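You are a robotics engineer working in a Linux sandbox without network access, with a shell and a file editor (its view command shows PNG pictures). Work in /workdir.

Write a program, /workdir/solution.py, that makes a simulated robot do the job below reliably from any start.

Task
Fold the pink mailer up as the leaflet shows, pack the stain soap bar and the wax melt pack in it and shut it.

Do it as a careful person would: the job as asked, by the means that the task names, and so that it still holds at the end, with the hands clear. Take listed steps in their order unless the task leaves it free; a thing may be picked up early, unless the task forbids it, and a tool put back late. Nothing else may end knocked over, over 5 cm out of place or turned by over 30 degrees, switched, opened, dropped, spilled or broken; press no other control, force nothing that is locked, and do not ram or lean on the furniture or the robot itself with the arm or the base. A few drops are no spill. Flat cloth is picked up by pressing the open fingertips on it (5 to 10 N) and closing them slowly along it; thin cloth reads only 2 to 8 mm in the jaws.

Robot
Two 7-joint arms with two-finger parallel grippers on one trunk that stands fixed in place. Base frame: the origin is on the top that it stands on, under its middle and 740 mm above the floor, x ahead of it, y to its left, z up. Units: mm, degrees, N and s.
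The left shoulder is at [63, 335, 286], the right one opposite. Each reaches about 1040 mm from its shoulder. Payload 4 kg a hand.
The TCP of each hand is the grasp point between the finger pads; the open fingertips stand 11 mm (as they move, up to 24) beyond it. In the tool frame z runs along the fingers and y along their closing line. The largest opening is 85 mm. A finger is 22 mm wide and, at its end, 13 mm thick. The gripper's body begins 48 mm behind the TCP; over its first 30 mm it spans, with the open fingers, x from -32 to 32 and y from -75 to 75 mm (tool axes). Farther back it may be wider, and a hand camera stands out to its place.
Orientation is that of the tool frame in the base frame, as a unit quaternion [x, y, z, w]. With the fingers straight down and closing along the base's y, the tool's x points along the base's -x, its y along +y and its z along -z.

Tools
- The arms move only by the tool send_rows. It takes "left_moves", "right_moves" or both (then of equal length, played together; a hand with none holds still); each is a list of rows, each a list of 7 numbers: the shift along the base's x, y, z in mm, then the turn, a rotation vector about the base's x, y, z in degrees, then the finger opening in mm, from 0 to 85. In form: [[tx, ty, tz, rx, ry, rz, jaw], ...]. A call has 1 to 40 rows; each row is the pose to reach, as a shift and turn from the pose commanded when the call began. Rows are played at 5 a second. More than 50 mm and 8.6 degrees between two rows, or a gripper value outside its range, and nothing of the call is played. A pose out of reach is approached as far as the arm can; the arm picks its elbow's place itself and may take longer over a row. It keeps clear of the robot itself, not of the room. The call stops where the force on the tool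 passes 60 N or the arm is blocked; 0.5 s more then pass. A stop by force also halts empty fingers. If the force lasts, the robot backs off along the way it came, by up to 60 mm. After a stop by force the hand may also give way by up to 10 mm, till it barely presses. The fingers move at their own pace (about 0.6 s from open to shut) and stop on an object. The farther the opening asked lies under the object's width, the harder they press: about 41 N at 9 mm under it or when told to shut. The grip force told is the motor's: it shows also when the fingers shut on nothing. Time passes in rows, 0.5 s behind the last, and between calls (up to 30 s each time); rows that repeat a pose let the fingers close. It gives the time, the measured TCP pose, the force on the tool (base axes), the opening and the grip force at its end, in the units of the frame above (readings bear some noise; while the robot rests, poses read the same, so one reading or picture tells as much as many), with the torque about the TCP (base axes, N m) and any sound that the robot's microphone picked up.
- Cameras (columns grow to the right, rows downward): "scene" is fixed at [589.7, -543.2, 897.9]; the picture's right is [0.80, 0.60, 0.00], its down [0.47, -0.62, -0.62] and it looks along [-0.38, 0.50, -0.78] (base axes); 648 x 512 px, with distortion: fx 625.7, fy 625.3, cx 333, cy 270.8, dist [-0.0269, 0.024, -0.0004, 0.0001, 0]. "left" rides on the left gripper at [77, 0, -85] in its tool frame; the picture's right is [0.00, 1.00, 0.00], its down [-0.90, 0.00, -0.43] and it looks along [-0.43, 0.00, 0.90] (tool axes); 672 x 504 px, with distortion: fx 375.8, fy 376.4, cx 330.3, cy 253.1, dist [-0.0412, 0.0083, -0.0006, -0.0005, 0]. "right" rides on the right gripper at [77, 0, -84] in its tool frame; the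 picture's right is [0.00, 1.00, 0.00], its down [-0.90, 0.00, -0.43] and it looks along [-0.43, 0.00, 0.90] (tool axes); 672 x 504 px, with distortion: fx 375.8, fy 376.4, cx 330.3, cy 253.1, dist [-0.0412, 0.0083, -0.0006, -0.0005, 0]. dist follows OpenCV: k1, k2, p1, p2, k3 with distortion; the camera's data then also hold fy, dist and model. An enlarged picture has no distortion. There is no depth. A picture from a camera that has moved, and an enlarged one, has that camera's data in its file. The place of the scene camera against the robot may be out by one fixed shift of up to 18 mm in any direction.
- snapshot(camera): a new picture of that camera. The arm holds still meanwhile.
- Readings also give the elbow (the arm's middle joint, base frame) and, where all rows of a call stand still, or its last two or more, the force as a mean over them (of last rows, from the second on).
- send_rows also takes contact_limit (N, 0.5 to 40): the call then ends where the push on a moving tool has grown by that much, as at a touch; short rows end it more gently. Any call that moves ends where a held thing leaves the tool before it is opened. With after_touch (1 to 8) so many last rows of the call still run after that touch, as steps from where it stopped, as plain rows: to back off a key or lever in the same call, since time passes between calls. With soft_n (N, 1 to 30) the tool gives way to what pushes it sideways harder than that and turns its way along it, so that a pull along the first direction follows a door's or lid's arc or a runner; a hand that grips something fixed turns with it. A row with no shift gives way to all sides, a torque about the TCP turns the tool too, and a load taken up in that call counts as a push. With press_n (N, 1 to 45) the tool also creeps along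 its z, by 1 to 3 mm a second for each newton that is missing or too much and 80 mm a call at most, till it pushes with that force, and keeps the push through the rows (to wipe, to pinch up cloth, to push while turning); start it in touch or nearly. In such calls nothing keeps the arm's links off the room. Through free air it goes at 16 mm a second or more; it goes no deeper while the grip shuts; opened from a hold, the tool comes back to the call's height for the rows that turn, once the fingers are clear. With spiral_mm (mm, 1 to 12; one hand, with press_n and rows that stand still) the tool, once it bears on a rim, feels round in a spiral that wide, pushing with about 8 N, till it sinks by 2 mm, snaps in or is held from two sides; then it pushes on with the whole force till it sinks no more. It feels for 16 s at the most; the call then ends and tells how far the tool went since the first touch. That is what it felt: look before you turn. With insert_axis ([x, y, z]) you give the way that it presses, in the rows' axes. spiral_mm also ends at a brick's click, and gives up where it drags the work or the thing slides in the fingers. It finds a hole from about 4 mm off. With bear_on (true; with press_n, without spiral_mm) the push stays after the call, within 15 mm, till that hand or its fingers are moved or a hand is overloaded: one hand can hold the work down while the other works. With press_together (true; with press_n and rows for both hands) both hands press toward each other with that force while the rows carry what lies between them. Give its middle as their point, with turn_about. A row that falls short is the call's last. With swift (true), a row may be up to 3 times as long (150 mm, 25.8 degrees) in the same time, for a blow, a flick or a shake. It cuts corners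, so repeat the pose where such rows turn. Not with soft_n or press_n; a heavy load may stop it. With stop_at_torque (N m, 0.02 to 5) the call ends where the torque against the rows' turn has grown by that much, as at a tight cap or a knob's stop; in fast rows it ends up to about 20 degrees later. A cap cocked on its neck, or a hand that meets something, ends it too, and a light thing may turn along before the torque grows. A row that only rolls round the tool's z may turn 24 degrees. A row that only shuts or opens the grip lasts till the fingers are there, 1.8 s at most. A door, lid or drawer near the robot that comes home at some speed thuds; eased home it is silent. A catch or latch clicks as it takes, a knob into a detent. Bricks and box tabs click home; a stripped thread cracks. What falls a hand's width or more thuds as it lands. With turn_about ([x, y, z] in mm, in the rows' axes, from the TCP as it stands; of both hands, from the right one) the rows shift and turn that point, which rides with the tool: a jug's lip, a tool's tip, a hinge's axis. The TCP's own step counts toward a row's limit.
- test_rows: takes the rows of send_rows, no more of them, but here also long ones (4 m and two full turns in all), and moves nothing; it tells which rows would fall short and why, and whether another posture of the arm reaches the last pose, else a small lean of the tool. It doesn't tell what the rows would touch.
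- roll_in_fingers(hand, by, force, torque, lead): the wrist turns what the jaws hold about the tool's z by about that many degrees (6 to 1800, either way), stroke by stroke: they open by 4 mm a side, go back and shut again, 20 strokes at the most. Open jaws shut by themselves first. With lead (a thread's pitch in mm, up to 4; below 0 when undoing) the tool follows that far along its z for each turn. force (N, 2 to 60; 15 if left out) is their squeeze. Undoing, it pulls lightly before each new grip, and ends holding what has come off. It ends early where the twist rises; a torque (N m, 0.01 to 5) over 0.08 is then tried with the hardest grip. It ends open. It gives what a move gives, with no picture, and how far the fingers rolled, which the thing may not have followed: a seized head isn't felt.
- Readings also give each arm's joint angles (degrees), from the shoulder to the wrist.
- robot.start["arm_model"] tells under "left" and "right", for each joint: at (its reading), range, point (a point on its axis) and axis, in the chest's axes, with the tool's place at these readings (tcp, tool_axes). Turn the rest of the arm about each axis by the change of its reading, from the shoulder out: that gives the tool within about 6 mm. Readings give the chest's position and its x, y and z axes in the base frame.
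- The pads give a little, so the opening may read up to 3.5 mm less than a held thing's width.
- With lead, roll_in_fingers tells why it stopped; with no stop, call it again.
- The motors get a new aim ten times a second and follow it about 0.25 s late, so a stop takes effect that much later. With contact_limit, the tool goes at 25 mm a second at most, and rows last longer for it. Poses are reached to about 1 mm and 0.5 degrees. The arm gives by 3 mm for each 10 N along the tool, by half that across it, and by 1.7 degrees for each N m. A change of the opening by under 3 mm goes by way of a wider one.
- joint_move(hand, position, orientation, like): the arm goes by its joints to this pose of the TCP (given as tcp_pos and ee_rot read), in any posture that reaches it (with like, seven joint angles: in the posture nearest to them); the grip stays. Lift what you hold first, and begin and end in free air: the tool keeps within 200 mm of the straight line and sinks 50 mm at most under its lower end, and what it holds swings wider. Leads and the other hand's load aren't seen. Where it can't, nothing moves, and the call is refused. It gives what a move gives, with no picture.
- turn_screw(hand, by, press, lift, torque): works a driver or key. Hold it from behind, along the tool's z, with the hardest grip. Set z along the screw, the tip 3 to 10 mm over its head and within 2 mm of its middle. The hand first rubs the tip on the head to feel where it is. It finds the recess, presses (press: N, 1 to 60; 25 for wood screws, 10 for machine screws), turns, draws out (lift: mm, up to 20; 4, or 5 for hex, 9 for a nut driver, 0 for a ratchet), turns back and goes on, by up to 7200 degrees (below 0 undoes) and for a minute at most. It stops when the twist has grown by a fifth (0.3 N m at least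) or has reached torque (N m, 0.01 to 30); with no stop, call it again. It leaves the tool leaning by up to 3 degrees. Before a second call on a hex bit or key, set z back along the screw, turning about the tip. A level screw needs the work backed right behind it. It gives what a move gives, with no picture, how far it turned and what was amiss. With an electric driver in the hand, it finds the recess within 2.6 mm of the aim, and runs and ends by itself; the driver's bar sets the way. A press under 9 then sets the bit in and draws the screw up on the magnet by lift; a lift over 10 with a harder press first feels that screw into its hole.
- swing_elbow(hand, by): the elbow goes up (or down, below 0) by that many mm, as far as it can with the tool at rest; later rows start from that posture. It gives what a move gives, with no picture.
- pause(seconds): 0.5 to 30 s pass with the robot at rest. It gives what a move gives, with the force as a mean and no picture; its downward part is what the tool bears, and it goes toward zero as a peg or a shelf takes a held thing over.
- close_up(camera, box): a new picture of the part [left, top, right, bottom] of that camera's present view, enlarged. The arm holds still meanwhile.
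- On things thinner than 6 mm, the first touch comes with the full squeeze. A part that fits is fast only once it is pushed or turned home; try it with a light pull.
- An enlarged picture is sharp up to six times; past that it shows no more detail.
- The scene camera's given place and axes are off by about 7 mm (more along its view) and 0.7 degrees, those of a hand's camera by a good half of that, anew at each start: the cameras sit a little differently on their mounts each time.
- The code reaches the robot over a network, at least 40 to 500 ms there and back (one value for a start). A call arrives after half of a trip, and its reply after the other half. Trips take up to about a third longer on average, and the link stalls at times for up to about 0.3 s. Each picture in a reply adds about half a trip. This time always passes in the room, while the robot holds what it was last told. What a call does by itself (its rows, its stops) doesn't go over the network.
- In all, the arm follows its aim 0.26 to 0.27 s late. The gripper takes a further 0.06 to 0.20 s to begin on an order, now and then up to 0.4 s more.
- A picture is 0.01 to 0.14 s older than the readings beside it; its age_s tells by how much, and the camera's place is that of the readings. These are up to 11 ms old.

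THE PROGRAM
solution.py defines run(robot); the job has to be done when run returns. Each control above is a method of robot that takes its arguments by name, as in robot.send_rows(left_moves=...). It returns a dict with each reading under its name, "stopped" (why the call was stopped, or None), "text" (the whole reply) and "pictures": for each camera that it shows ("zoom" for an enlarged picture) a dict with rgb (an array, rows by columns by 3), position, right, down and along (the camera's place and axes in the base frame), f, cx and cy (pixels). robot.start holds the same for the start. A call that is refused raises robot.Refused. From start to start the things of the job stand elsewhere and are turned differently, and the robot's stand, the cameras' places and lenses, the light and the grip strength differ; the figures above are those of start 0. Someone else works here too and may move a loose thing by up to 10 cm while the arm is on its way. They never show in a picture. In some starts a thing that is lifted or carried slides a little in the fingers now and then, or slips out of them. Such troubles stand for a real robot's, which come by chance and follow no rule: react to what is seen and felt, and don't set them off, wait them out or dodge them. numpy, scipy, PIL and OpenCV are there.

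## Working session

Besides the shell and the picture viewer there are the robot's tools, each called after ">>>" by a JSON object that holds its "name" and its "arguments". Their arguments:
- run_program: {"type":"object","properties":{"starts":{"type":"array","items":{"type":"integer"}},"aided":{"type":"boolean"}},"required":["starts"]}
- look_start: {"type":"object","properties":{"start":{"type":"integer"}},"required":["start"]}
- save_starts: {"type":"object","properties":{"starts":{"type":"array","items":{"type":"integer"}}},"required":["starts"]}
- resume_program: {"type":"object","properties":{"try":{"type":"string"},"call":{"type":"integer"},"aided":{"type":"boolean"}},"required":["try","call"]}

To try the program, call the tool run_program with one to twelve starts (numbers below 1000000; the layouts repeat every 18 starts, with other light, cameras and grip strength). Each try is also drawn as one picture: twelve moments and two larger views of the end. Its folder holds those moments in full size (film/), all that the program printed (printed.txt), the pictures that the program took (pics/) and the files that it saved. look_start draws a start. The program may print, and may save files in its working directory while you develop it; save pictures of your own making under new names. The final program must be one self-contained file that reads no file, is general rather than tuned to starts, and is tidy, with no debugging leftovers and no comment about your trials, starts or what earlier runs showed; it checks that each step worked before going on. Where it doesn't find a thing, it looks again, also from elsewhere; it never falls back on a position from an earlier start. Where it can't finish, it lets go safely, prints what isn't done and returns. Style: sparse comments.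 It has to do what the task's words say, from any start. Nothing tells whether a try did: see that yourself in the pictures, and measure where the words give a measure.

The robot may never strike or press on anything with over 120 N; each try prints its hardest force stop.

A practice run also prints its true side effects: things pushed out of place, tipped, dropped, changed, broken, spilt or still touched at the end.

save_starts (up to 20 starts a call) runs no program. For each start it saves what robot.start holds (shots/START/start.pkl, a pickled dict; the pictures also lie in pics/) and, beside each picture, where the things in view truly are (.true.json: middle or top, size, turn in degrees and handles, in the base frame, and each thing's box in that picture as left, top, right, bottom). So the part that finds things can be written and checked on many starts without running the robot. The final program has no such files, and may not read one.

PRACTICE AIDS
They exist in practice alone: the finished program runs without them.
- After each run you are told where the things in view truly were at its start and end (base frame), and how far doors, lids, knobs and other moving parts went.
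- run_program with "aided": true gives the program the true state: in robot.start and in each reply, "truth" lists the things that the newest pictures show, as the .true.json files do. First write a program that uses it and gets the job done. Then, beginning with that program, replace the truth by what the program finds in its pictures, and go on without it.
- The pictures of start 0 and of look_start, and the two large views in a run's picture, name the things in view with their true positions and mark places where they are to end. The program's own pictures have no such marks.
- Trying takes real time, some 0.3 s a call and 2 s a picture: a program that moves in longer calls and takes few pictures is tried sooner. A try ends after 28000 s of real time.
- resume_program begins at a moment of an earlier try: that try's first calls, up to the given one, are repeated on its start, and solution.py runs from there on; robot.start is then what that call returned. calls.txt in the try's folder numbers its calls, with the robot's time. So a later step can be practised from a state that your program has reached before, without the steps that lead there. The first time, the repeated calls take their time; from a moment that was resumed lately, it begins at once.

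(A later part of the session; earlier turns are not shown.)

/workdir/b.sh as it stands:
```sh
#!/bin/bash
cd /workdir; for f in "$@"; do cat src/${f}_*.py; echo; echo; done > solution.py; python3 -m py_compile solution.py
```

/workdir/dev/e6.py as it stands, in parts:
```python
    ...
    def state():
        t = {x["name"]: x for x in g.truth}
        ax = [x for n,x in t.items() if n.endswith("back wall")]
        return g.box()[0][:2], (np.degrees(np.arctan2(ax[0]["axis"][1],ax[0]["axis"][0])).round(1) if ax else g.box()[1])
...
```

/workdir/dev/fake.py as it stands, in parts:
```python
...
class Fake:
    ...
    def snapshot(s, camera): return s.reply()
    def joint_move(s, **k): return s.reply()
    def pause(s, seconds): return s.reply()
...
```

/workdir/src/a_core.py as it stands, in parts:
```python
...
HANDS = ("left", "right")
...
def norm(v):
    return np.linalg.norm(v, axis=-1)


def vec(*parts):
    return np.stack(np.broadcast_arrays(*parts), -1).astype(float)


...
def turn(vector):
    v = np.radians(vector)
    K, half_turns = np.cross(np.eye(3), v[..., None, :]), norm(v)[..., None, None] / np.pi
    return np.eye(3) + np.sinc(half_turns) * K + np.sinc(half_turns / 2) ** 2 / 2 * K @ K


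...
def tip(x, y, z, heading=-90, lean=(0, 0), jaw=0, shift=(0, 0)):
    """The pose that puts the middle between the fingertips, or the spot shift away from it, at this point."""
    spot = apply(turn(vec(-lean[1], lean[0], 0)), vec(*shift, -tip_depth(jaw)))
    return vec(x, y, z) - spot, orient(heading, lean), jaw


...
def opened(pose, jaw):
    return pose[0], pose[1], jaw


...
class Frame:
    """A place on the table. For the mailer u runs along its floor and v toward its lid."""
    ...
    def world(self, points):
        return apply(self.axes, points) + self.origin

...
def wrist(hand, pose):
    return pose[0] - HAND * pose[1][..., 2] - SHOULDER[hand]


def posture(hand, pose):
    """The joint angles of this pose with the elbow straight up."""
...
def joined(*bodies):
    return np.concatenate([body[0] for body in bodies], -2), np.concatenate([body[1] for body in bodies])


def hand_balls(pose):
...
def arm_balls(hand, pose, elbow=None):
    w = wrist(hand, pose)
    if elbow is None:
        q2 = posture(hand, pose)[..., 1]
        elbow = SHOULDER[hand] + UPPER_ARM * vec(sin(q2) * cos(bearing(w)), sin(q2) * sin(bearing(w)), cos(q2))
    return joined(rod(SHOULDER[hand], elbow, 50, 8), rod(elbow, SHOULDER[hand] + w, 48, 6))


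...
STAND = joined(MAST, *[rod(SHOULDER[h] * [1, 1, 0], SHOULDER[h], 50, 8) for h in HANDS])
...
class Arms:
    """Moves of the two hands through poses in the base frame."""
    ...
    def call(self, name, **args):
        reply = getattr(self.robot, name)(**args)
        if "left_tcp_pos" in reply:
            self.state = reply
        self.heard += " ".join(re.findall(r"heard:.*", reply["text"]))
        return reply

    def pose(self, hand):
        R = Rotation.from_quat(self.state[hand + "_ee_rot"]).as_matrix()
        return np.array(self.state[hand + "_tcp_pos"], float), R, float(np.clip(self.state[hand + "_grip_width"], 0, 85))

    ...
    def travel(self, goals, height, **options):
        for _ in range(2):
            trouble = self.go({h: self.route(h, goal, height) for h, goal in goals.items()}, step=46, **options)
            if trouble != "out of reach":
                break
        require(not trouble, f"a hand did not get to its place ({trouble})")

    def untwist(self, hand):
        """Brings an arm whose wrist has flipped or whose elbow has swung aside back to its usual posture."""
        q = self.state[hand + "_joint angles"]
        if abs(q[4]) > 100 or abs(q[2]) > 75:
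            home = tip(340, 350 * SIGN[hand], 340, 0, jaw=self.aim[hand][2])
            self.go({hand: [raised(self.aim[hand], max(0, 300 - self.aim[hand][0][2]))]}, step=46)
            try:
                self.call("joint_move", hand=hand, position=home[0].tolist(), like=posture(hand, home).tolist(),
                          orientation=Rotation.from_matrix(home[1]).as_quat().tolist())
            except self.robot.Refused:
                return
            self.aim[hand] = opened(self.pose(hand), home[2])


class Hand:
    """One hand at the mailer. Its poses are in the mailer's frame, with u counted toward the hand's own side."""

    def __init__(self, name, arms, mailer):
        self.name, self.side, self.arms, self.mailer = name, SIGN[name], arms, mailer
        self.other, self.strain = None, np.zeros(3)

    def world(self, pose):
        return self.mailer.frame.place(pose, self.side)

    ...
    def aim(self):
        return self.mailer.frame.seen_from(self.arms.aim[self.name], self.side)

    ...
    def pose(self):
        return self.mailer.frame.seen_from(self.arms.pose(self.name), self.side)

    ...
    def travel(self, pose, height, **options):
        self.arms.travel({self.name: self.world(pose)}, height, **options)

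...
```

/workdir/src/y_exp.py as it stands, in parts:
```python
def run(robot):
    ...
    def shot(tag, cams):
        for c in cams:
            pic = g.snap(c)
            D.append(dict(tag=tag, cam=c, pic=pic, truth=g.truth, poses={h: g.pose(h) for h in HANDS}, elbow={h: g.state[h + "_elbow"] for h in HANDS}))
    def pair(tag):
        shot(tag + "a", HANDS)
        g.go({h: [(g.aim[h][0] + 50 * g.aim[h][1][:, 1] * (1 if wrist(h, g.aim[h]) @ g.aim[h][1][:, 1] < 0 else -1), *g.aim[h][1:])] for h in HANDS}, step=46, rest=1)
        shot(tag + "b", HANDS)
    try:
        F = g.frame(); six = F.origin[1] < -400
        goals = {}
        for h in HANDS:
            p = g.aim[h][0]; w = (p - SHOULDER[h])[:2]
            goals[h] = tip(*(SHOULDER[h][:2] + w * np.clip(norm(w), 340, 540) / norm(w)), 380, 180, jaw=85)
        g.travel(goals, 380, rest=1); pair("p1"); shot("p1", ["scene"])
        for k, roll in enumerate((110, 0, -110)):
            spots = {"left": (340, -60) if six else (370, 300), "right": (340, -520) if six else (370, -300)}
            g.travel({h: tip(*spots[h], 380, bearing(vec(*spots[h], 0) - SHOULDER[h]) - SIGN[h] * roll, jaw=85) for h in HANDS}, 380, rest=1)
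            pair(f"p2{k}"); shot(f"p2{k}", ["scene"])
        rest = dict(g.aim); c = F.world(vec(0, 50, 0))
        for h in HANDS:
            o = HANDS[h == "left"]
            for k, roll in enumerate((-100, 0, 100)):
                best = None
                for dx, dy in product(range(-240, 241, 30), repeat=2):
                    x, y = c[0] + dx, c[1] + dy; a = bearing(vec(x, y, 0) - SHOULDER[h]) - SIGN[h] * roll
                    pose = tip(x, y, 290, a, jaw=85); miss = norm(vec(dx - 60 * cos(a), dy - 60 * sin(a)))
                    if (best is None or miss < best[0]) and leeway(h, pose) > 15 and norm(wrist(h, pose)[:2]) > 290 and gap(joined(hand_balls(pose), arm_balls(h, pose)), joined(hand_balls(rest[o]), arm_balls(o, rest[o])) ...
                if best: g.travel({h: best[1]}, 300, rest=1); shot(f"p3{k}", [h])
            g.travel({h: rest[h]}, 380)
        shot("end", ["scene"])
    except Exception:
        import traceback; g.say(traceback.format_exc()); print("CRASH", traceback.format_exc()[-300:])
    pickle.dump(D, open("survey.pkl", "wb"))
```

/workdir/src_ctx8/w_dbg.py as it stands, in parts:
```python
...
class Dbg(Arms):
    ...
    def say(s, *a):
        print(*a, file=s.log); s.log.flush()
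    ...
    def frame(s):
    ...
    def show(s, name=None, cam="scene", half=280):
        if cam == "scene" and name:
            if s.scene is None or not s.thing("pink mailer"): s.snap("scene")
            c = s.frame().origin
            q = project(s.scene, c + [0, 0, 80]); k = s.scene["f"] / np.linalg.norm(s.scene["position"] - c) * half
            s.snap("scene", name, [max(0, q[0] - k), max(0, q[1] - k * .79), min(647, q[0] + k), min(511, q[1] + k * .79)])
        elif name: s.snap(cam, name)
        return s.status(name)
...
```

```bash
cd /workdir; python3 - <<'E'
s=open('/workdir/src/a_core.py').read()
old=s[s.index('    def untwist(self'):s.index('class Hand:')]
new='''    def tidy(self, hand):
        """Brings an elbow that has swung aside back up."""
        expected = arm_balls(hand, self.pose(hand))[0][8]
        if norm(expected - self.state[hand + "_elbow"]) > 70:
            try:
                self.call("swing_elbow", hand=hand, by=300)
            except self.robot.Refused:
                return
            self.aim[hand] = opened(self.pose(hand), self.aim[hand][2])


'''
open('/workdir/src/a_core.py','w').write(s.replace(old,new))
s=open('/workdir/src/y_exp.py').read()
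s=s.replace("    try:\n        F = g.frame()","""    def travel(goals, height):
        try: g.travel(goals, height, rest=1)
        except Failed as e: g.say(e)
        for h in goals:
            n = g.calls; p = g.pose(h); q = g.state[h + "_joint angles"]; g.tidy(h)
            g.say("elbow off", h, norm(arm_balls(h, g.pose(h))[0][8] - g.state[h + "_elbow"]).round(), *((q, g.state[h + "_joint angles"], norm(p[0] - g.pose(h)[0]), g.state["clock"]) if g.calls > n else ()))
    try:
        F = g.frame()""")
s=s.replace("g.travel(goals, 380, rest=1)","travel(goals, 350)").replace("np.clip(norm(w), 340, 540) / norm(w)), 380","np.clip(norm(w), 370, 540) / norm(w)), 350")
s=s.replace("(370, 300)","(430, 330)").replace("(370, -300)","(430, -330)").replace("(340, -520)","(380, -540)").replace("g.travel({h: tip(*spots[h], 380,","travel({h: tip(*spots[h], 350,").replace("for h in HANDS}, 380, rest=1)","for h in HANDS}, 350)")
s=s.replace("norm(wrist(h, pose)[:2]) > 290","posture(h, pose)[1] > 8").replace("g.travel({h: best[1]}, 300, rest=1)","travel({h: best[1]}, 290)").replace("g.travel({h: rest[h]}, 380)","travel({h: rest[h]}, 290)")
open('/workdir/src/y_exp.py','w').write(s)
E
./b.sh a w y; sed -i 's/    def joint_move(s, \*\*k): return s.reply()/    def joint_move(s, **k): return s.reply()\n    def swing_elbow(s, **k): return s.reply()/' dev/fake.py; python3 dev/fake.py 7
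```

```text
calls 18 clock 70
```

>>> {"name": "run_program", "arguments": {"starts": [25,24,19,32,21], "aided": true}}

```text
start 25: the program ran to its end; ended at 96 s after 48 calls; force stops 0; side effects: none; picture: runs/075_start25/film.png
truly, at the start (base frame, mm): pink mailer middle [45.0, 167.0, 2.0], turned -93.0 degrees; stain soap bar middle [143.0, -221.0, 10.0], turned -158.0 degrees; pink mailer inside top [49.0, 167.0, 3.0], turned -93.0 degrees; wax melt pack middle [239.0, 470.0, 10.0], turned -9.0 degrees; pen pot middle [530.0, 750.0, 49.0], turned -82.0 degrees; leaflet middle [435.0, 266.0, 133.0], turned -88.0 degrees; pink mailer tuck flap middle [310.0, 154.0, 2.0], turned to -0.0 degrees (shut 90.0, open 0.0); pink mailer right lid wing middle [220.0, 48.0, 2.0], turned to 0.0 degrees (shut 90.0, open 0.0); pink mailer lid middle [225.0, 158.0, 2.0], turned to -0.0 degrees (shut 90.0, open 0.0); pink mailer right back ear middle [128.0, 42.0, 2.0], turned to 0.0 degrees (shut 90.0, open 0.0); pink mailer back wall middle [136.0, 163.0, 2.0], turned to -0.0 degrees (shut 90.0, open 0.0); pink mailer left lid wing middle [231.0, 268.0, 2.0], turned to 0.0 degrees (shut 90.0, open 0.0); pink mailer right outer wall middle [39.0, 37.0, 2.0], turned to -0.0 degrees (shut 90.0, open 0.0); pink mailer right wall top middle [37.0, 2.0, 2.0], turned to 0.0 degrees (shut 90.0, open 0.0)
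truly, at the end (base frame, mm): pink mailer middle [45.0, 167.0, 2.0], turned -93.0 degrees; stain soap bar middle [143.0, -221.0, 10.0], turned -158.0 degrees; pink mailer inside top [49.0, 167.0, 3.0], turned -93.0 degrees; wax melt pack middle [239.0, 470.0, 10.0], turned -9.0 degrees; leaflet middle [435.0, 266.0, 133.0], turned -88.0 degrees; pink mailer left lid wing middle [231.0, 268.0, 2.0], turned to 0.0 degrees (shut 90.0, open 0.0); pink mailer tuck flap middle [310.0, 154.0, 2.0], turned to -0.0 degrees (shut 90.0, open 0.0); pink mailer lid middle [225.0, 158.0, 2.0], turned to -0.0 degrees (shut 90.0, open 0.0); pink mailer left back ear middle [141.0, 284.0, 2.0], turned to 0.0 degrees (shut 90.0, open 0.0)
truly, parts that move: pink mailer tuck flap turns from 90 (shut) to 0 (open) degrees: -0 at the start, -0 to -0 on the way, -0 at the end; pink mailer right lid wing turns from 90 (shut) to 0 (open) degrees: 0 at the start, 0 to 0 on the way, 0 at the end; pink mailer lid turns from 90 (shut) to 0 (open) degrees: -0 at the start, -0 to -0 on the way, -0 at the end; pink mailer right back ear turns from 90 (shut) to 0 (open) degrees: 0 at the start, 0 to 0 on the way, 0 at the end; pink mailer back wall turns from 90 (shut) to 0 (open) degrees: -0 at the start, -0 to -0 on the way, -0 at the end; pink mailer left lid wing turns from 90 (shut) to 0 (open) degrees: 0 at the start, 0 to 0 on the way, 0 at the end; pink mailer right outer wall turns from 90 (shut) to 0 (open) degrees: -0 at the start, -0 to -0 on the way, -0 at the end; pink mailer right wall top turns from 90 (shut) to 0 (open) degrees: 0 at the start, 0 to 0 on the way, 0 at the end

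start 24: the program ran to its end; ended at 84 s after 47 calls; force stops 0; side effects: none; picture: runs/075_start24/film.png
truly, at the start (base frame, mm): pink mailer middle [258.0, -432.0, 2.0], turned -47.0 degrees; stain soap bar middle [497.0, -503.0, 10.0], turned 24.0 degrees; pink mailer inside top [261.0, -429.0, 3.0], turned -47.0 degrees; wax melt pack middle [120.0, -111.0, 10.0], turned 130.0 degrees; leaflet middle [583.0, -130.0, 133.0], turned -38.0 degrees; pink mailer right inner wall middle [394.0, -577.0, 2.0], turned to 0.0 degrees (shut 90.0, open 0.0); pink mailer right back ear middle [406.0, -459.0, 2.0], turned to 0.0 degrees (shut 90.0, open 0.0); pink mailer right wall top middle [371.0, -552.0, 2.0], turned to 0.0 degrees (shut 90.0, open 0.0); pink mailer right lid wing middle [465.0, -389.0, 2.0], turned to 0.0 degrees (shut 90.0, open 0.0); pink mailer right outer wall middle [347.0, -526.0, 2.0], turned to -0.0 degrees (shut 90.0, open 0.0); pink mailer tuck flap middle [451.0, -250.0, 2.0], turned to -0.0 degrees (shut 90.0, open 0.0); pink mailer left lid wing middle [314.0, -228.0, 2.0], turned to 0.0 degrees (shut 90.0, open 0.0); pink mailer right front ear middle [276.0, -581.0, 2.0], turned to -0.0 degrees (shut 90.0, open 0.0); pink mailer lid middle [389.0, -309.0, 2.0], turned to -0.0 degrees (shut 90.0, open 0.0); pink mailer back wall middle [324.0, -369.0, 2.0], turned to -0.0 degrees (shut 90.0, open 0.0); pink mailer left back ear middle [240.0, -282.0, 2.0], turned to 0.0 degrees (shut 90.0, open 0.0)
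truly, at the end (base frame, mm): pink mailer middle [258.0, -432.0, 2.0], turned -47.0 degrees; stain soap bar middle [497.0, -503.0, 10.0], turned 24.0 degrees; pink mailer inside top [261.0, -429.0, 3.0], turned -47.0 degrees; wax melt pack middle [120.0, -111.0, 10.0], turned 130.0 degrees; pink mailer right outer wall middle [347.0, -526.0, 2.0], turned to -0.0 degrees (shut 90.0, open 0.0); pink mailer right wall top middle [371.0, -552.0, 2.0], turned to 0.0 degrees (shut 90.0, open 0.0); pink mailer right back ear middle [406.0, -459.0, 2.0], turned to 0.0 degrees (shut 90.0, open 0.0); pink mailer right inner wall middle [394.0, -577.0, 2.0], turned to 0.0 degrees (shut 90.0, open 0.0); pink mailer right front ear middle [276.0, -581.0, 2.0], turned to -0.0 degrees (shut 90.0, open 0.0); pink mailer back wall middle [324.0, -369.0, 2.0], turned to -0.0 degrees (shut 90.0, open 0.0); pink mailer front wall middle [192.0, -493.0, 2.0], turned to 0.0 degrees (shut 90.0, open 0.0); pink mailer right lid wing middle [465.0, -389.0, 2.0], turned to 0.0 degrees (shut 90.0, open 0.0); pink mailer lid middle [389.0, -309.0, 2.0], turned to -0.0 degrees (shut 90.0, open 0.0); leaflet middle [583.0, -130.0, 133.0], turned -38.0 degrees; pink mailer left lid wing middle [314.0, -228.0, 2.0], turned to 0.0 degrees (shut 90.0, open 0.0); pink mailer left outer wall middle [169.0, -337.0, 2.0], turned to -0.0 degrees (shut 90.0, open 0.0)
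truly, parts that move: pink mailer right inner wall turns from 90 (shut) to 0 (open) degrees: 0 at the start, 0 to 0 on the way, 0 at the end; pink mailer right back ear turns from 90 (shut) to 0 (open) degrees: 0 at the start, 0 to 0 on the way, 0 at the end; pink mailer right wall top turns from 90 (shut) to 0 (open) degrees: 0 at the start, 0 to 0 on the way, 0 at the end; pink mailer right lid wing turns from 90 (shut) to 0 (open) degrees: 0 at the start, 0 to 0 on the way, 0 at the end; pink mailer right outer wall turns from 90 (shut) to 0 (open) degrees: -0 at the start, -0 to -0 on the way, -0 at the end; pink mailer tuck flap turns from 90 (shut) to 0 (open) degrees: -0 at the start, -0 to -0 on the way, -0 at the end; pink mailer left lid wing turns from 90 (shut) to 0 (open) degrees: 0 at the start, 0 to 0 on the way, 0 at the end; pink mailer right front ear turns from 90 (shut) to 0 (open) degrees: -0 at the start, -0 to -0 on the way, -0 at the end

start 19: the program ran to its end; ended at 96 s after 49 calls; force stops 0; side effects: none; picture: runs/075_start19/film.png
truly, at the start (base frame, mm): pink mailer middle [183.0, -58.0, 2.0], turned -138.0 degrees; stain soap bar middle [220.0, -491.0, 10.0], turned 170.0 degrees; pink mailer inside top [185.0, -61.0, 3.0], turned -138.0 degrees; wax melt pack middle [11.0, 214.0, 10.0], turned -128.0 degrees; leaflet middle [537.0, -120.0, 133.0], turned -95.0 degrees; pink mailer left back ear middle [333.0, -44.0, 2.0], turned to 0.0 degrees (shut 90.0, open 0.0); pink mailer left lid wing middle [385.0, -119.0, 2.0], turned to 0.0 degrees (shut 90.0, open 0.0); pink mailer left outer wall middle [280.0, 29.0, 2.0], turned to -0.0 degrees (shut 90.0, open 0.0); pink mailer left wall top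 middle [306.0, 52.0, 2.0], turned to 0.0 degrees (shut 90.0, open 0.0); pink mailer left inner wall middle [332.0, 75.0, 2.0], turned to 0.0 degrees (shut 90.0, open 0.0); pink mailer back wall middle [243.0, -126.0, 2.0], turned to -0.0 degrees (shut 90.0, open 0.0); pink mailer lid middle [302.0, -192.0, 2.0], turned to -0.0 degrees (shut 90.0, open 0.0); pink mailer tuck flap middle [359.0, -256.0, 2.0], turned to -0.0 degrees (shut 90.0, open 0.0); pink mailer left front ear middle [214.0, 89.0, 2.0], turned to -0.0 degrees (shut 90.0, open 0.0); pink mailer front wall middle [123.0, 10.0, 2.0], turned to 0.0 degrees (shut 90.0, open 0.0); pink mailer right lid wing middle [220.0, -266.0, 2.0], turned to 0.0 degrees (shut 90.0, open 0.0)
truly, at the end (base frame, mm): pink mailer middle [183.0, -58.0, 2.0], turned -138.0 degrees; stain soap bar middle [220.0, -491.0, 10.0], turned 170.0 degrees; pink mailer inside top [185.0, -61.0, 3.0], turned -138.0 degrees; wax melt pack middle [11.0, 214.0, 10.0], turned -128.0 degrees; pink mailer tuck flap middle [359.0, -256.0, 2.0], turned to -0.0 degrees (shut 90.0, open 0.0); leaflet middle [537.0, -120.0, 133.0], turned -95.0 degrees; pink mailer lid middle [302.0, -192.0, 2.0], turned to -0.0 degrees (shut 90.0, open 0.0); pink mailer right lid wing middle [220.0, -266.0, 2.0], turned to 0.0 degrees (shut 90.0, open 0.0); pink mailer left lid wing middle [385.0, -119.0, 2.0], turned to 0.0 degrees (shut 90.0, open 0.0); pen pot middle [580.0, 500.0, 49.0], turned -82.0 degrees; pink mailer back wall middle [243.0, -126.0, 2.0], turned to -0.0 degrees (shut 90.0, open 0.0); pink mailer left inner wall middle [332.0, 75.0, 2.0], turned to 0.0 degrees (shut 90.0, open 0.0); pink mailer right back ear middle [151.0, -205.0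, 2.0], turned to 0.0 degrees (shut 90.0, open 0.0)
truly, parts that move: pink mailer left back ear turns from 90 (shut) to 0 (open) degrees: 0 at the start, 0 to 0 on the way, 0 at the end; pink mailer left lid wing turns from 90 (shut) to 0 (open) degrees: 0 at the start, 0 to 0 on the way, 0 at the end; pink mailer left outer wall turns from 90 (shut) to 0 (open) degrees: -0 at the start, -0 to -0 on the way, -0 at the end; pink mailer left wall top turns from 90 (shut) to 0 (open) degrees: 0 at the start, 0 to 0 on the way, 0 at the end; pink mailer left inner wall turns from 90 (shut) to 0 (open) degrees: 0 at the start, 0 to 0 on the way, 0 at the end; pink mailer back wall turns from 90 (shut) to 0 (open) degrees: -0 at the start, -0 to -0 on the way, -0 at the end; pink mailer lid turns from 90 (shut) to 0 (open) degrees: -0 at the start, -0 to -0 on the way, -0 at the end; pink mailer tuck flap turns from 90 (shut) to 0 (open) degrees: -0 at the start, -0 to -0 on the way, -0 at the end

start 32: the program ran to its end; ended at 106 s after 48 calls; force stops 0; side effects: none; picture: runs/075_start32/film.png
truly, at the start (base frame, mm): pink mailer middle [385.0, 150.0, 2.0], turned 6.0 degrees; stain soap bar middle [656.0, 527.0, 10.0], turned 117.0 degrees; pink mailer inside top [385.0, 154.0, 3.0], turned 6.0 degrees; wax melt pack middle [176.0, -29.0, 10.0], turned 12.0 degrees; leaflet middle [302.0, 579.0, 133.0], turned 34.0 degrees; pink mailer front wall middle [396.0, 61.0, 2.0], turned to 0.0 degrees (shut 90.0, open 0.0); pink mailer left front ear middle [275.0, 48.0, 2.0], turned to -0.0 degrees (shut 90.0, open 0.0); pink mailer right front ear middle [516.0, 75.0, 2.0], turned to -0.0 degrees (shut 90.0, open 0.0); pink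 mailer tuck flap middle [356.0, 413.0, 2.0], turned to -0.0 degrees (shut 90.0, open 0.0); pink mailer left outer wall middle [256.0, 136.0, 2.0], turned to -0.0 degrees (shut 90.0, open 0.0); pink mailer left wall top middle [222.0, 132.0, 2.0], turned to 0.0 degrees (shut 90.0, open 0.0); pink mailer right outer wall middle [515.0, 165.0, 2.0], turned to -0.0 degrees (shut 90.0, open 0.0); pink mailer left inner wall middle [188.0, 128.0, 2.0], turned to 0.0 degrees (shut 90.0, open 0.0); pink mailer right lid wing middle [475.0, 342.0, 2.0], turned to 0.0 degrees (shut 90.0, open 0.0); pink mailer back wall middle [375.0, 240.0, 2.0], turned to -0.0 degrees (shut 90.0, open 0.0); pink mailer right wall top middle [549.0, 169.0, 2.0], turned to 0.0 degrees (shut 90.0, open 0.0)
truly, at the end (base frame, mm): pink mailer middle [385.0, 150.0, 2.0], turned 6.0 degrees; stain soap bar middle [656.0, 527.0, 10.0], turned 117.0 degrees; pink mailer inside top [385.0, 154.0, 3.0], turned 6.0 degrees; wax melt pack middle [176.0, -29.0, 10.0], turned 12.0 degrees; pink mailer lid middle [365.0, 329.0, 2.0], turned to -0.0 degrees (shut 90.0, open 0.0); pink mailer back wall middle [375.0, 240.0, 2.0], turned to -0.0 degrees (shut 90.0, open 0.0); pink mailer right lid wing middle [475.0, 342.0, 2.0], turned to 0.0 degrees (shut 90.0, open 0.0); pink mailer tuck flap middle [356.0, 413.0, 2.0], turned to -0.0 degrees (shut 90.0, open 0.0); pink mailer left lid wing middle [256.0, 317.0, 2.0], turned to 0.0 degrees (shut 90.0, open 0.0); pink mailer right back ear middle [496.0, 253.0, 2.0], turned to 0.0 degrees (shut 90.0, open 0.0); leaflet middle [302.0, 579.0, 133.0], turned 34.0 degrees; pink mailer left back ear middle [255.0, 225.0, 2.0], turned to 0.0 degrees (shut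 90.0, open 0.0); pink mailer right outer wall middle [515.0, 165.0, 2.0], turned to -0.0 degrees (shut 90.0, open 0.0); pink mailer left outer wall middle [256.0, 136.0, 2.0], turned to -0.0 degrees (shut 90.0, open 0.0); pink mailer right wall top middle [549.0, 169.0, 2.0], turned to 0.0 degrees (shut 90.0, open 0.0); pink mailer left wall top middle [222.0, 132.0, 2.0], turned to 0.0 degrees (shut 90.0, open 0.0)
truly, parts that move: pink mailer front wall turns from 90 (shut) to 0 (open) degrees: 0 at the start, 0 to 0 on the way, 0 at the end; pink mailer left front ear turns from 90 (shut) to 0 (open) degrees: -0 at the start, -0 to -0 on the way, -0 at the end; pink mailer right front ear turns from 90 (shut) to 0 (open) degrees: -0 at the start, -0 to -0 on the way, -0 at the end; pink mailer tuck flap turns from 90 (shut) to 0 (open) degrees: -0 at the start, -0 to -0 on the way, -0 at the end; pink mailer left outer wall turns from 90 (shut) to 0 (open) degrees: -0 at the start, -0 to -0 on the way, -0 at the end; pink mailer left wall top turns from 90 (shut) to 0 (open) degrees: 0 at the start, 0 to 0 on the way, 0 at the end; pink mailer right outer wall turns from 90 (shut) to 0 (open) degrees: -0 at the start, -0 to -0 on the way, -0 at the end; pink mailer left inner wall turns from 90 (shut) to 0 (open) degrees: 0 at the start, 0 to 0 on the way, 0 at the end

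start 21: the program ran to its end; ended at 96 s after 47 calls; force stops 0; side effects: none; picture: runs/075_start21/film.png
truly, at the start (base frame, mm): pink mailer middle [207.0, 242.0, 2.0], turned 71.0 degrees; stain soap bar middle [213.0, 535.0, 10.0], turned 166.0 degrees; pink mailer inside top [203.0, 243.0, 3.0], turned 71.0 degrees; wax melt pack middle [90.0, -93.0, 10.0], turned -126.0 degrees; pink mailer left front ear middle [253.0, 98.0, 2.0], turned to -0.0 degrees (shut 90.0, open 0.0); pink mailer front wall middle [293.0, 213.0, 2.0], turned to 0.0 degrees (shut 90.0, open 0.0); pink mailer left wall top middle [155.0, 85.0, 2.0], turned to 0.0 degrees (shut 90.0, open 0.0); pink mailer left outer wall middle [166.0, 118.0, 2.0], turned to -0.0 degrees (shut 90.0, open 0.0); pink mailer left inner wall middle [144.0, 53.0, 2.0], turned to 0.0 degrees (shut 90.0, open 0.0); pink mailer right inner wall middle [271.0, 430.0, 2.0], turned to 0.0 degrees (shut 90.0, open 0.0); pink mailer right front ear middle [330.0, 328.0, 2.0], turned to -0.0 degrees (shut 90.0, open 0.0); pink mailer right wall top middle [260.0, 398.0, 2.0], turned to 0.0 degrees (shut 90.0, open 0.0); pink mailer right outer wall middle [249.0, 365.0, 2.0], turned to -0.0 degrees (shut 90.0, open 0.0); pink mailer left back ear middle [84.0, 155.0, 2.0], turned to 0.0 degrees (shut 90.0, open 0.0); pink mailer back wall middle [121.0, 270.0, 2.0], turned to -0.0 degrees (shut 90.0, open 0.0)
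truly, at the end (base frame, mm): pink mailer middle [207.0, 242.0, 2.0], turned 71.0 degrees; stain soap bar middle [213.0, 535.0, 10.0], turned 166.0 degrees; pink mailer inside top [203.0, 243.0, 3.0], turned 71.0 degrees; wax melt pack middle [90.0, -93.0, 10.0], turned -126.0 degrees; pink mailer right front ear middle [330.0, 328.0, 2.0], turned to -0.0 degrees (shut 90.0, open 0.0); pink mailer front wall middle [293.0, 213.0, 2.0], turned to 0.0 degrees (shut 90.0, open 0.0); pink mailer right outer wall middle [249.0, 365.0, 2.0], turned to -0.0 degrees (shut 90.0, open 0.0); pink mailer right wall top middle [260.0, 398.0, 2.0], turned to 0.0 degrees (shut 90.0, open 0.0); pink mailer right inner wall middle [271.0, 430.0, 2.0], turned to 0.0 degrees (shut 90.0, open 0.0); pink mailer right back ear middle [161.0, 385.0, 2.0], turned to 0.0 degrees (shut 90.0, open 0.0); pink mailer left front ear middle [253.0, 98.0, 2.0], turned to -0.0 degrees (shut 90.0, open 0.0); pink mailer back wall middle [121.0, 270.0, 2.0], turned to -0.0 degrees (shut 90.0, open 0.0)
truly, parts that move: pink mailer left front ear turns from 90 (shut) to 0 (open) degrees: -0 at the start, -0 to -0 on the way, -0 at the end; pink mailer front wall turns from 90 (shut) to 0 (open) degrees: 0 at the start, 0 to 0 on the way, 0 at the end; pink mailer left wall top turns from 90 (shut) to 0 (open) degrees: 0 at the start, 0 to 0 on the way, 0 at the end; pink mailer left outer wall turns from 90 (shut) to 0 (open) degrees: -0 at the start, -0 to -0 on the way, -0 at the end; pink mailer left inner wall turns from 90 (shut) to 0 (open) degrees: 0 at the start, 0 to 0 on the way, 0 at the end; pink mailer right inner wall turns from 90 (shut) to 0 (open) degrees: 0 at the start, 0 to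 0 on the way, 0 at the end; pink mailer right front ear turns from 90 (shut) to 0 (open) degrees: -0 at the start, -0 to -0 on the way, -0 at the end; pink mailer right wall top turns from 90 (shut) to 0 (open) degrees: 0 at the start, 0 to 0 on the way, 0 at the end
```

```bash
cd /workdir
for n in 25 24 19 32 21; do echo $n; grep -a "elbow off\|reach\|swing" runs/075_start$n/log.txt | sed 's/elbow off //' | cut -c1-200 | awk '{printf "%s | ", $0} END {print ""}'; done; grep -a -B1 -A3 "#3[0-9] \|#4[0-9] " runs/075_start25/log.txt | grep -a "^#" | cut -c1-130 | tail -9
```

```text
25
left 34.0 | right 4.0 | left 23.0 | right 21.0 | left 22.0 | right 23.0 | left 9.0 | right 37.0 | left 51.0 | left 32.0 [22.9, 18.1, -67.0, 97.9, 17.1, 75.4, -18.1] [49.9, 9.5, -28.8, 98.5, 4.7, 73.1, -4.5] 0.14142135623732158 48.8 | left 45.0 | left 7.0 | right 3.0 | right 35.0 | right 38.0 [68.6, 32.3, -43.4, 72.2, 21.6, 83.7, 83.3] [82.4, 27.3, -17.1, 72.9, 7.9, 80.9, 94.1] 0.20000000000004547 82.5 | right 1.0 | 
24
left 4.0 | right 54.0 [-4.4, 30.8, 42.8, 60.7, -20.4, 95.3, -139.1] [-9.7, 29.1, 31.6, 60.6, -14.8, 93.9, -143.2] 0.71414284285432 3.6 | left 3.0 | right 13.0 | left 32.0 | right 4.0 | left 71.0 [81.0, 26.7, 46.5, 68.2, -18.8, 92.4, -94.0] [78.2, 25.7, 41.0, 68.0, -16.4, 91.8, -96.0] 0.22360679774996628 30.7 | right 10.0 | left 52.0 | left 10.0 | left 27.0 | left 55.0 | right 4.0 | right 14.0 | right 25.0 | right 6.0 | 
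19
left 39.0 | right 49.0 | left 5.0 | right 17.0 | left 3.0 | right 8.0 | left 15.0 | right 2.0 | left 20.0 | left 48.0 [51.7, 33.5, -32.7, 66.6, 17.4, 84.7, -12.4] [57.4, 31.5, -21.2, 67.1, 10.9, 83.5, -7.8] 0.4690415759823345 48.2 | left 24.0 [44.0, 25.3, -49.8, 85.0, 19.1, 78.7, 82.9] [67.1, 18.8, -13.6, 85.7, 4.1, 76.1, 96.7] 1.104536101718743 54.9 | left 3.0 | right 26.0 | right 49.0 | right 81.0 [14.3, 18.0, -64.9, 97.6, 16.9, 75.0, 82.2] [18.6, 15.3, -57.4, 97.7, 13.6, 74.2, 85.8] 0.14142135623732532 82.0 | right 7.0 | 
32
left 42.0 | right 7.0 | left 20.0 | right 13.0 | left 13.0 | right 21.0 | left 5.0 | right 27.0 | left 15.0 | left 49.0 | left 51.0 [-10.6, 16.0, -52.5, 95.7, 13.0, 74.7, 86.9] [-0.2, 12.9, -37.7, 96.0, 8.1, 73.9, 92.1] 0.29999999999998295 61.6 | left 5.0 | right 18.0 | right 18.0 | right 54.0 [48.5, 39.7, -32.2, 55.6, 20.0, 89.3, 88.1] [51.9, 38.3, -23.7, 55.7, 14.6, 88.4, 91.3] 0.17320508075687788 91.6 | right 1.0 | 
21
left 53.0 | right 11.0 | left 24.0 | right 13.0 | left 14.0 | right 16.0 | left 5.0 | right 26.0 | left 23.0 | left 38.0 | left 67.0 | left 3.0 | right 2.0 | right 42.0 | right 60.0 [61.1, 37.8, -44.2, 63.6, 25.3, 87.6, 83.0] [69.2, 33.9, -25.6, 64.0, 14.0, 85.0, 90.6] 0.10000000000002274 81.9 | right 2.0 | 
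#26 t36 r tip[461,362,350] e[-0.4,-0.3,-0.2] F[-1.1,-1.1,-0.7] w85.3 q[42,1,40,96,0,83,-112] 
#30 t42 l tip[175,120,290] e[-1.6,0.8,-0.3] F[0.8,-0.4,-0.3] w85.3 q[38,11,-44,98,8,73,-108] 
#32 t46 l tip[176,119,290] e[-0.8,-0.4,0.0] F[-0.3,0.0,-0.3] w85.3 q[23,18,-67,98,17,75,-18] 
#35 t53 l tip[178,119,290] e[1.0,-0.3,-0.1] F[-0.2,0.0,-0.3] w85.3 q[41,11,-40,98,7,73,92] 
#38 t67 l tip[-163,330,350] e[0.3,0.5,-0.2] F[0.0,-0.1,-0.2] w85.3 q[-1,2,-4,95,0,84,-113] 
#39 t71 r tip[28,111,291] e[1.0,-0.3,1.3] F[-0.7,-0.4,0.1] w85.3 q[81,23,5,78,-2,79,-98] 
#41 t76 r tip[-33,109,289] e[-0.0,0.5,-0.6] F[0.1,-0.4,-0.1] w85.3 q[72,33,-15,64,8,84,-5] 
#43 t81 r tip[3,-9,291] e[-0.3,0.5,0.9] F[0.0,0.0,0.1] w85.3 q[69,32,-43,72,22,84,83] 
#47 t96 r tip[462,361,348] e[0.5,-1.2,-2.1] F[0.0,-0.1,-0.2] w85.3 q[33,1,31,96,0,83,-112] 
```

```bash
cd /workdir; cat > src/b_see.py <<'E'
# ---------------------------------------------------------------- seeing

class Picture:
    """A picture without distortion. A mount is a correction of the camera's place: a shift and a turn in its own axes."""

    def __init__(self, camera, shot, robot_body):
        self.camera, self.position = camera, np.array(shot["position"], float)
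        self.axes = np.array([shot["right"], shot["down"], shot["along"]], float)
        self.lens = np.array([[shot["f"], 0, shot["cx"]], [0, shot.get("fy", shot["f"]), shot["cy"]], [0, 0, 1]])
        self.rgb = cv2.undistort(np.ascontiguousarray(shot["rgb"]), self.lens, np.array(shot.get("dist", np.zeros(5)), float))
        self.size = self.rgb.shape[1::-1]
        column, row = np.meshgrid(*[np.arange(1.5, n, 4) for n in self.size])
        rays = vec(column, row, 1) @ np.linalg.inv(self.lens).T @ self.axes
        centres, radii = robot_body[0] - self.position, robot_body[1]
        outside = norm(centres) > radii + 20
        hit = rays @ centres[outside].T > norm(rays)[..., None] * np.sqrt(norm(centres[outside]) ** 2 - radii[outside] ** 2)
        self.robot = cv2.resize(np.uint8(hit.any(-1)), self.size) > 0

    def view(self, mount):
        """The matrix that takes a point [x, y, z, 1] to its pixel times its depth."""
        return self.lens @ turn(mount[3:]) @ np.c_[self.axes, -self.axes @ self.position - mount[:3]]


def stereo(a, b, mount):
    """The points that two pictures, taken side by side, both show."""
    shift = b.position - a.position
    across = shift / norm(shift)
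    down = np.cross(a.axes[2], across)
    axes = np.array([across, down / norm(down), np.cross(across, down) / norm(down)])
    lens, size = np.array([[376, 0, 464], [0, 376, 252], [0, 0, 1.0]]), (800, 504)
    greys, usable = [], []
    for picture in (a, b):
        warp = lens @ axes @ np.linalg.inv(picture.view(mount)[:, :3])
        greys.append(cv2.warpPerspective(cv2.GaussianBlur(cv2.cvtColor(picture.rgb, cv2.COLOR_RGB2GRAY), (0, 0), 0.8), warp, size))
        usable.append(cv2.erode(cv2.warpPerspective(np.uint8(~picture.robot), warp, size), np.ones((11, 11))) > 0)
    matcher = cv2.StereoSGBM_create(0, 128, 7, 400, 3200, 1, 15, 20, 150, 1)
    disparity = matcher.compute(*greys) / 16
    grain = cv2.blur(np.abs(cv2.Sobel(greys[0], cv2.CV_32F, 1, 0)), (7, 7))
    row, column = np.nonzero((disparity > 5) & usable[0] & (grain > 6))
    d = disparity[row, column]
    points = vec(column, row, 1) @ np.linalg.inv(lens).T @ axes * (376 * norm(shift) / d)[:, None]
    return (points + a.position + mount[:3] @ a.axes)[usable[1][row, np.maximum(column - d, 0).astype(int)]]
E
cat > dev/vis.py <<'E'
import pickle, time, sys, glob, os
for _f in ('a_core','b_see','c_plan'):
    if os.path.exists(f'/workdir/src/{_f}.py'): exec(open(f'/workdir/src/{_f}.py').read())
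def body(d): return joined(STAND, *[joined(hand_balls(d['poses'][h]), arm_balls(h, d['poses'][h], np.array(d['elbow'][h]))) for h in HANDS])
def survey(n):
    D=pickle.load(open(glob.glob(f'/workdir/runs/075_start{n}/survey.pkl')[0],'rb'))
    for d in D: d['P']=Picture(d['cam'],d['pic'],body(d))
    return D
def pairs(D):
    return [(a['P'],b['P']) for a in D for b in D if a['tag'].endswith('a') and b['tag']==a['tag'][:-1]+'b' and a['cam']==b['cam']]
def truths(D):
    return {t['name']:t for d in D for t in d['truth']}
def mont(ims,cols,name='m',w=None):
    if w: ims=[cv2.resize(i,(w,int(w*ims[0].shape[0]/ims[0].shape[1])),interpolation=cv2.INTER_AREA) for i in ims]
    while len(ims)%cols: ims=ims+[ims[0]*0]
    cv2.imwrite(f'/workdir/pics/{name}.png',np.vstack([np.hstack(ims[i:i+cols]) for i in range(0,len(ims),cols)])[...,::-1])
def topxy(P,s=4): return np.stack([(900-P[...,1])/s,(1000-P[...,0])/s],-1)
E
cat > /tmp/t.py <<'E'
exec(open('/workdir/dev/vis.py').read())
ims=[]
for n in (25,24,19,32,21):
    D=survey(n); t=time.time(); P=np.vstack([stereo(a,b,np.zeros(6)) for a,b in pairs(D)]); print(n,len(P),time.time()-t, np.percentile(P[np.abs(P[:,2])<25,2],[5,25,50,75,95]))
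    im=np.zeros((350,450,3),np.uint8); P=P[np.argsort(P[:,2])]; P=P[P[:,2]>-25]
    q=topxy(P).astype(int); ok=(q>=0).all(1)&(q<[450,350]).all(1); q,z=q[ok],P[ok,2]
    col=cv2.applyColorMap(np.uint8(np.clip(z/400*255,0,255))[:,None],cv2.COLORMAP_JET)[:,0,::-1]; col[z<25]=(90,90,90)
    im[q[:,1],q[:,0]]=col
    T=truths(D)
    if 'leaflet' in T:
        t=T['leaflet']; c=Frame(*t['centre'][:2],t['yaw']).world(np.array([[210,96,0],[210,-96,0],[-210,-96,0],[-210,96,0.]])); cv2.polylines(im,[topxy(c).astype(np.int32)],True,(255,255,255))
    ims.append(im)
d=D[4]; im=d['P'].rgb.copy(); im[d['P'].robot]//=2; ims.append(cv2.resize(im,(450,350)))
mont(ims,3,w=600)
E
python3 /tmp/t.py
```

```text
25 723490 1.1725010871887207 [ 2.09706249  6.49861696 10.63118343 13.61741849 16.65203332]
24 978489 1.1864607334136963 [-6.64489933 -0.74019153  1.98634832  5.78710202 12.43118479]
19 876066 1.1487829685211182 [-9.3833638  -5.03658195 -1.97733146  0.83941424  9.81933118]
32 831459 1.1442890167236328 [-5.4601619  -0.42035827  2.60362828  5.67238721 11.78628993]
21 551930 1.1545312404632568 [-12.85189719  -7.28348035  -5.04108516  -1.97871808   4.99123015]
```

View /workdir/pics/m.png

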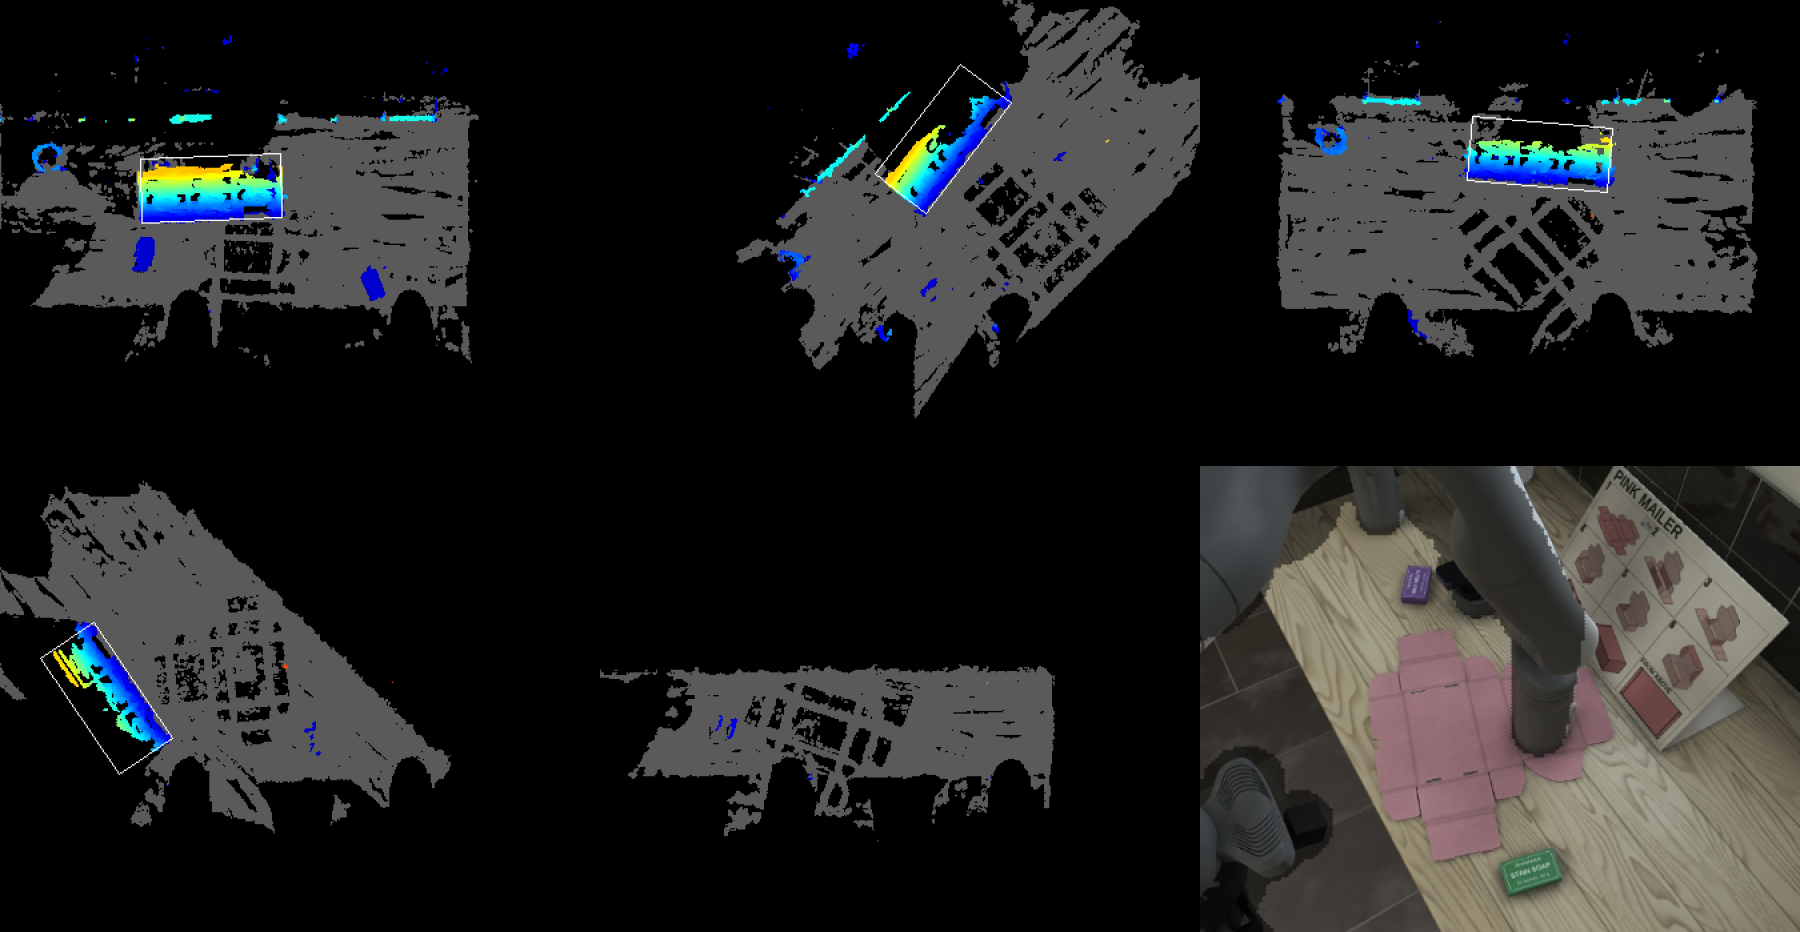

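```bash
cd /workdir; cat > /tmp/t.py <<'E'
exec(open('/workdir/dev/vis.py').read())
ims=[]
def show(rgb):
    f=cv2.GaussianBlur(rgb.astype(np.float32),(0,0),1.0); r,g,b=f.transpose(2,0,1); s=r+g+b+30
    p=(r+b-2*g)/s; w=(r-b)/s
    H=np.histogram2d(p.ravel(),w.ravel(),200,[[-.4,.4],[-.4,.4]])[0][::-1]
    h=cv2.applyColorMap(np.uint8(np.clip(np.log1p(H)*32,0,255)),cv2.COLORMAP_HOT)[...,::-1].copy()
    for k in range(0,200,25): h[k,::4]=(0,90,255); h[::4,k]=(0,90,255)
    h[100,::2]=h[::2,100]=(0,255,0)
    return np.hstack([cv2.resize(rgb,(250,200),interpolation=cv2.INTER_AREA),h])
for n in range(18):
    s=pickle.load(open(f'shots/{n}/start.pkl','rb'))
    ims.append(show(s['pictures']['scene']['rgb']))
for n in (25,24,19,32,21):
    D=pickle.load(open(f'runs/075_start{n}/survey.pkl','rb'))
    for c in HANDS: ims.append(show([d for d in D if d['tag']=='p31' and d['cam']==c][0]['pic']['rgb']))
mont(ims,4)
E
python3 /tmp/t.py
```

```text
(no output)
```

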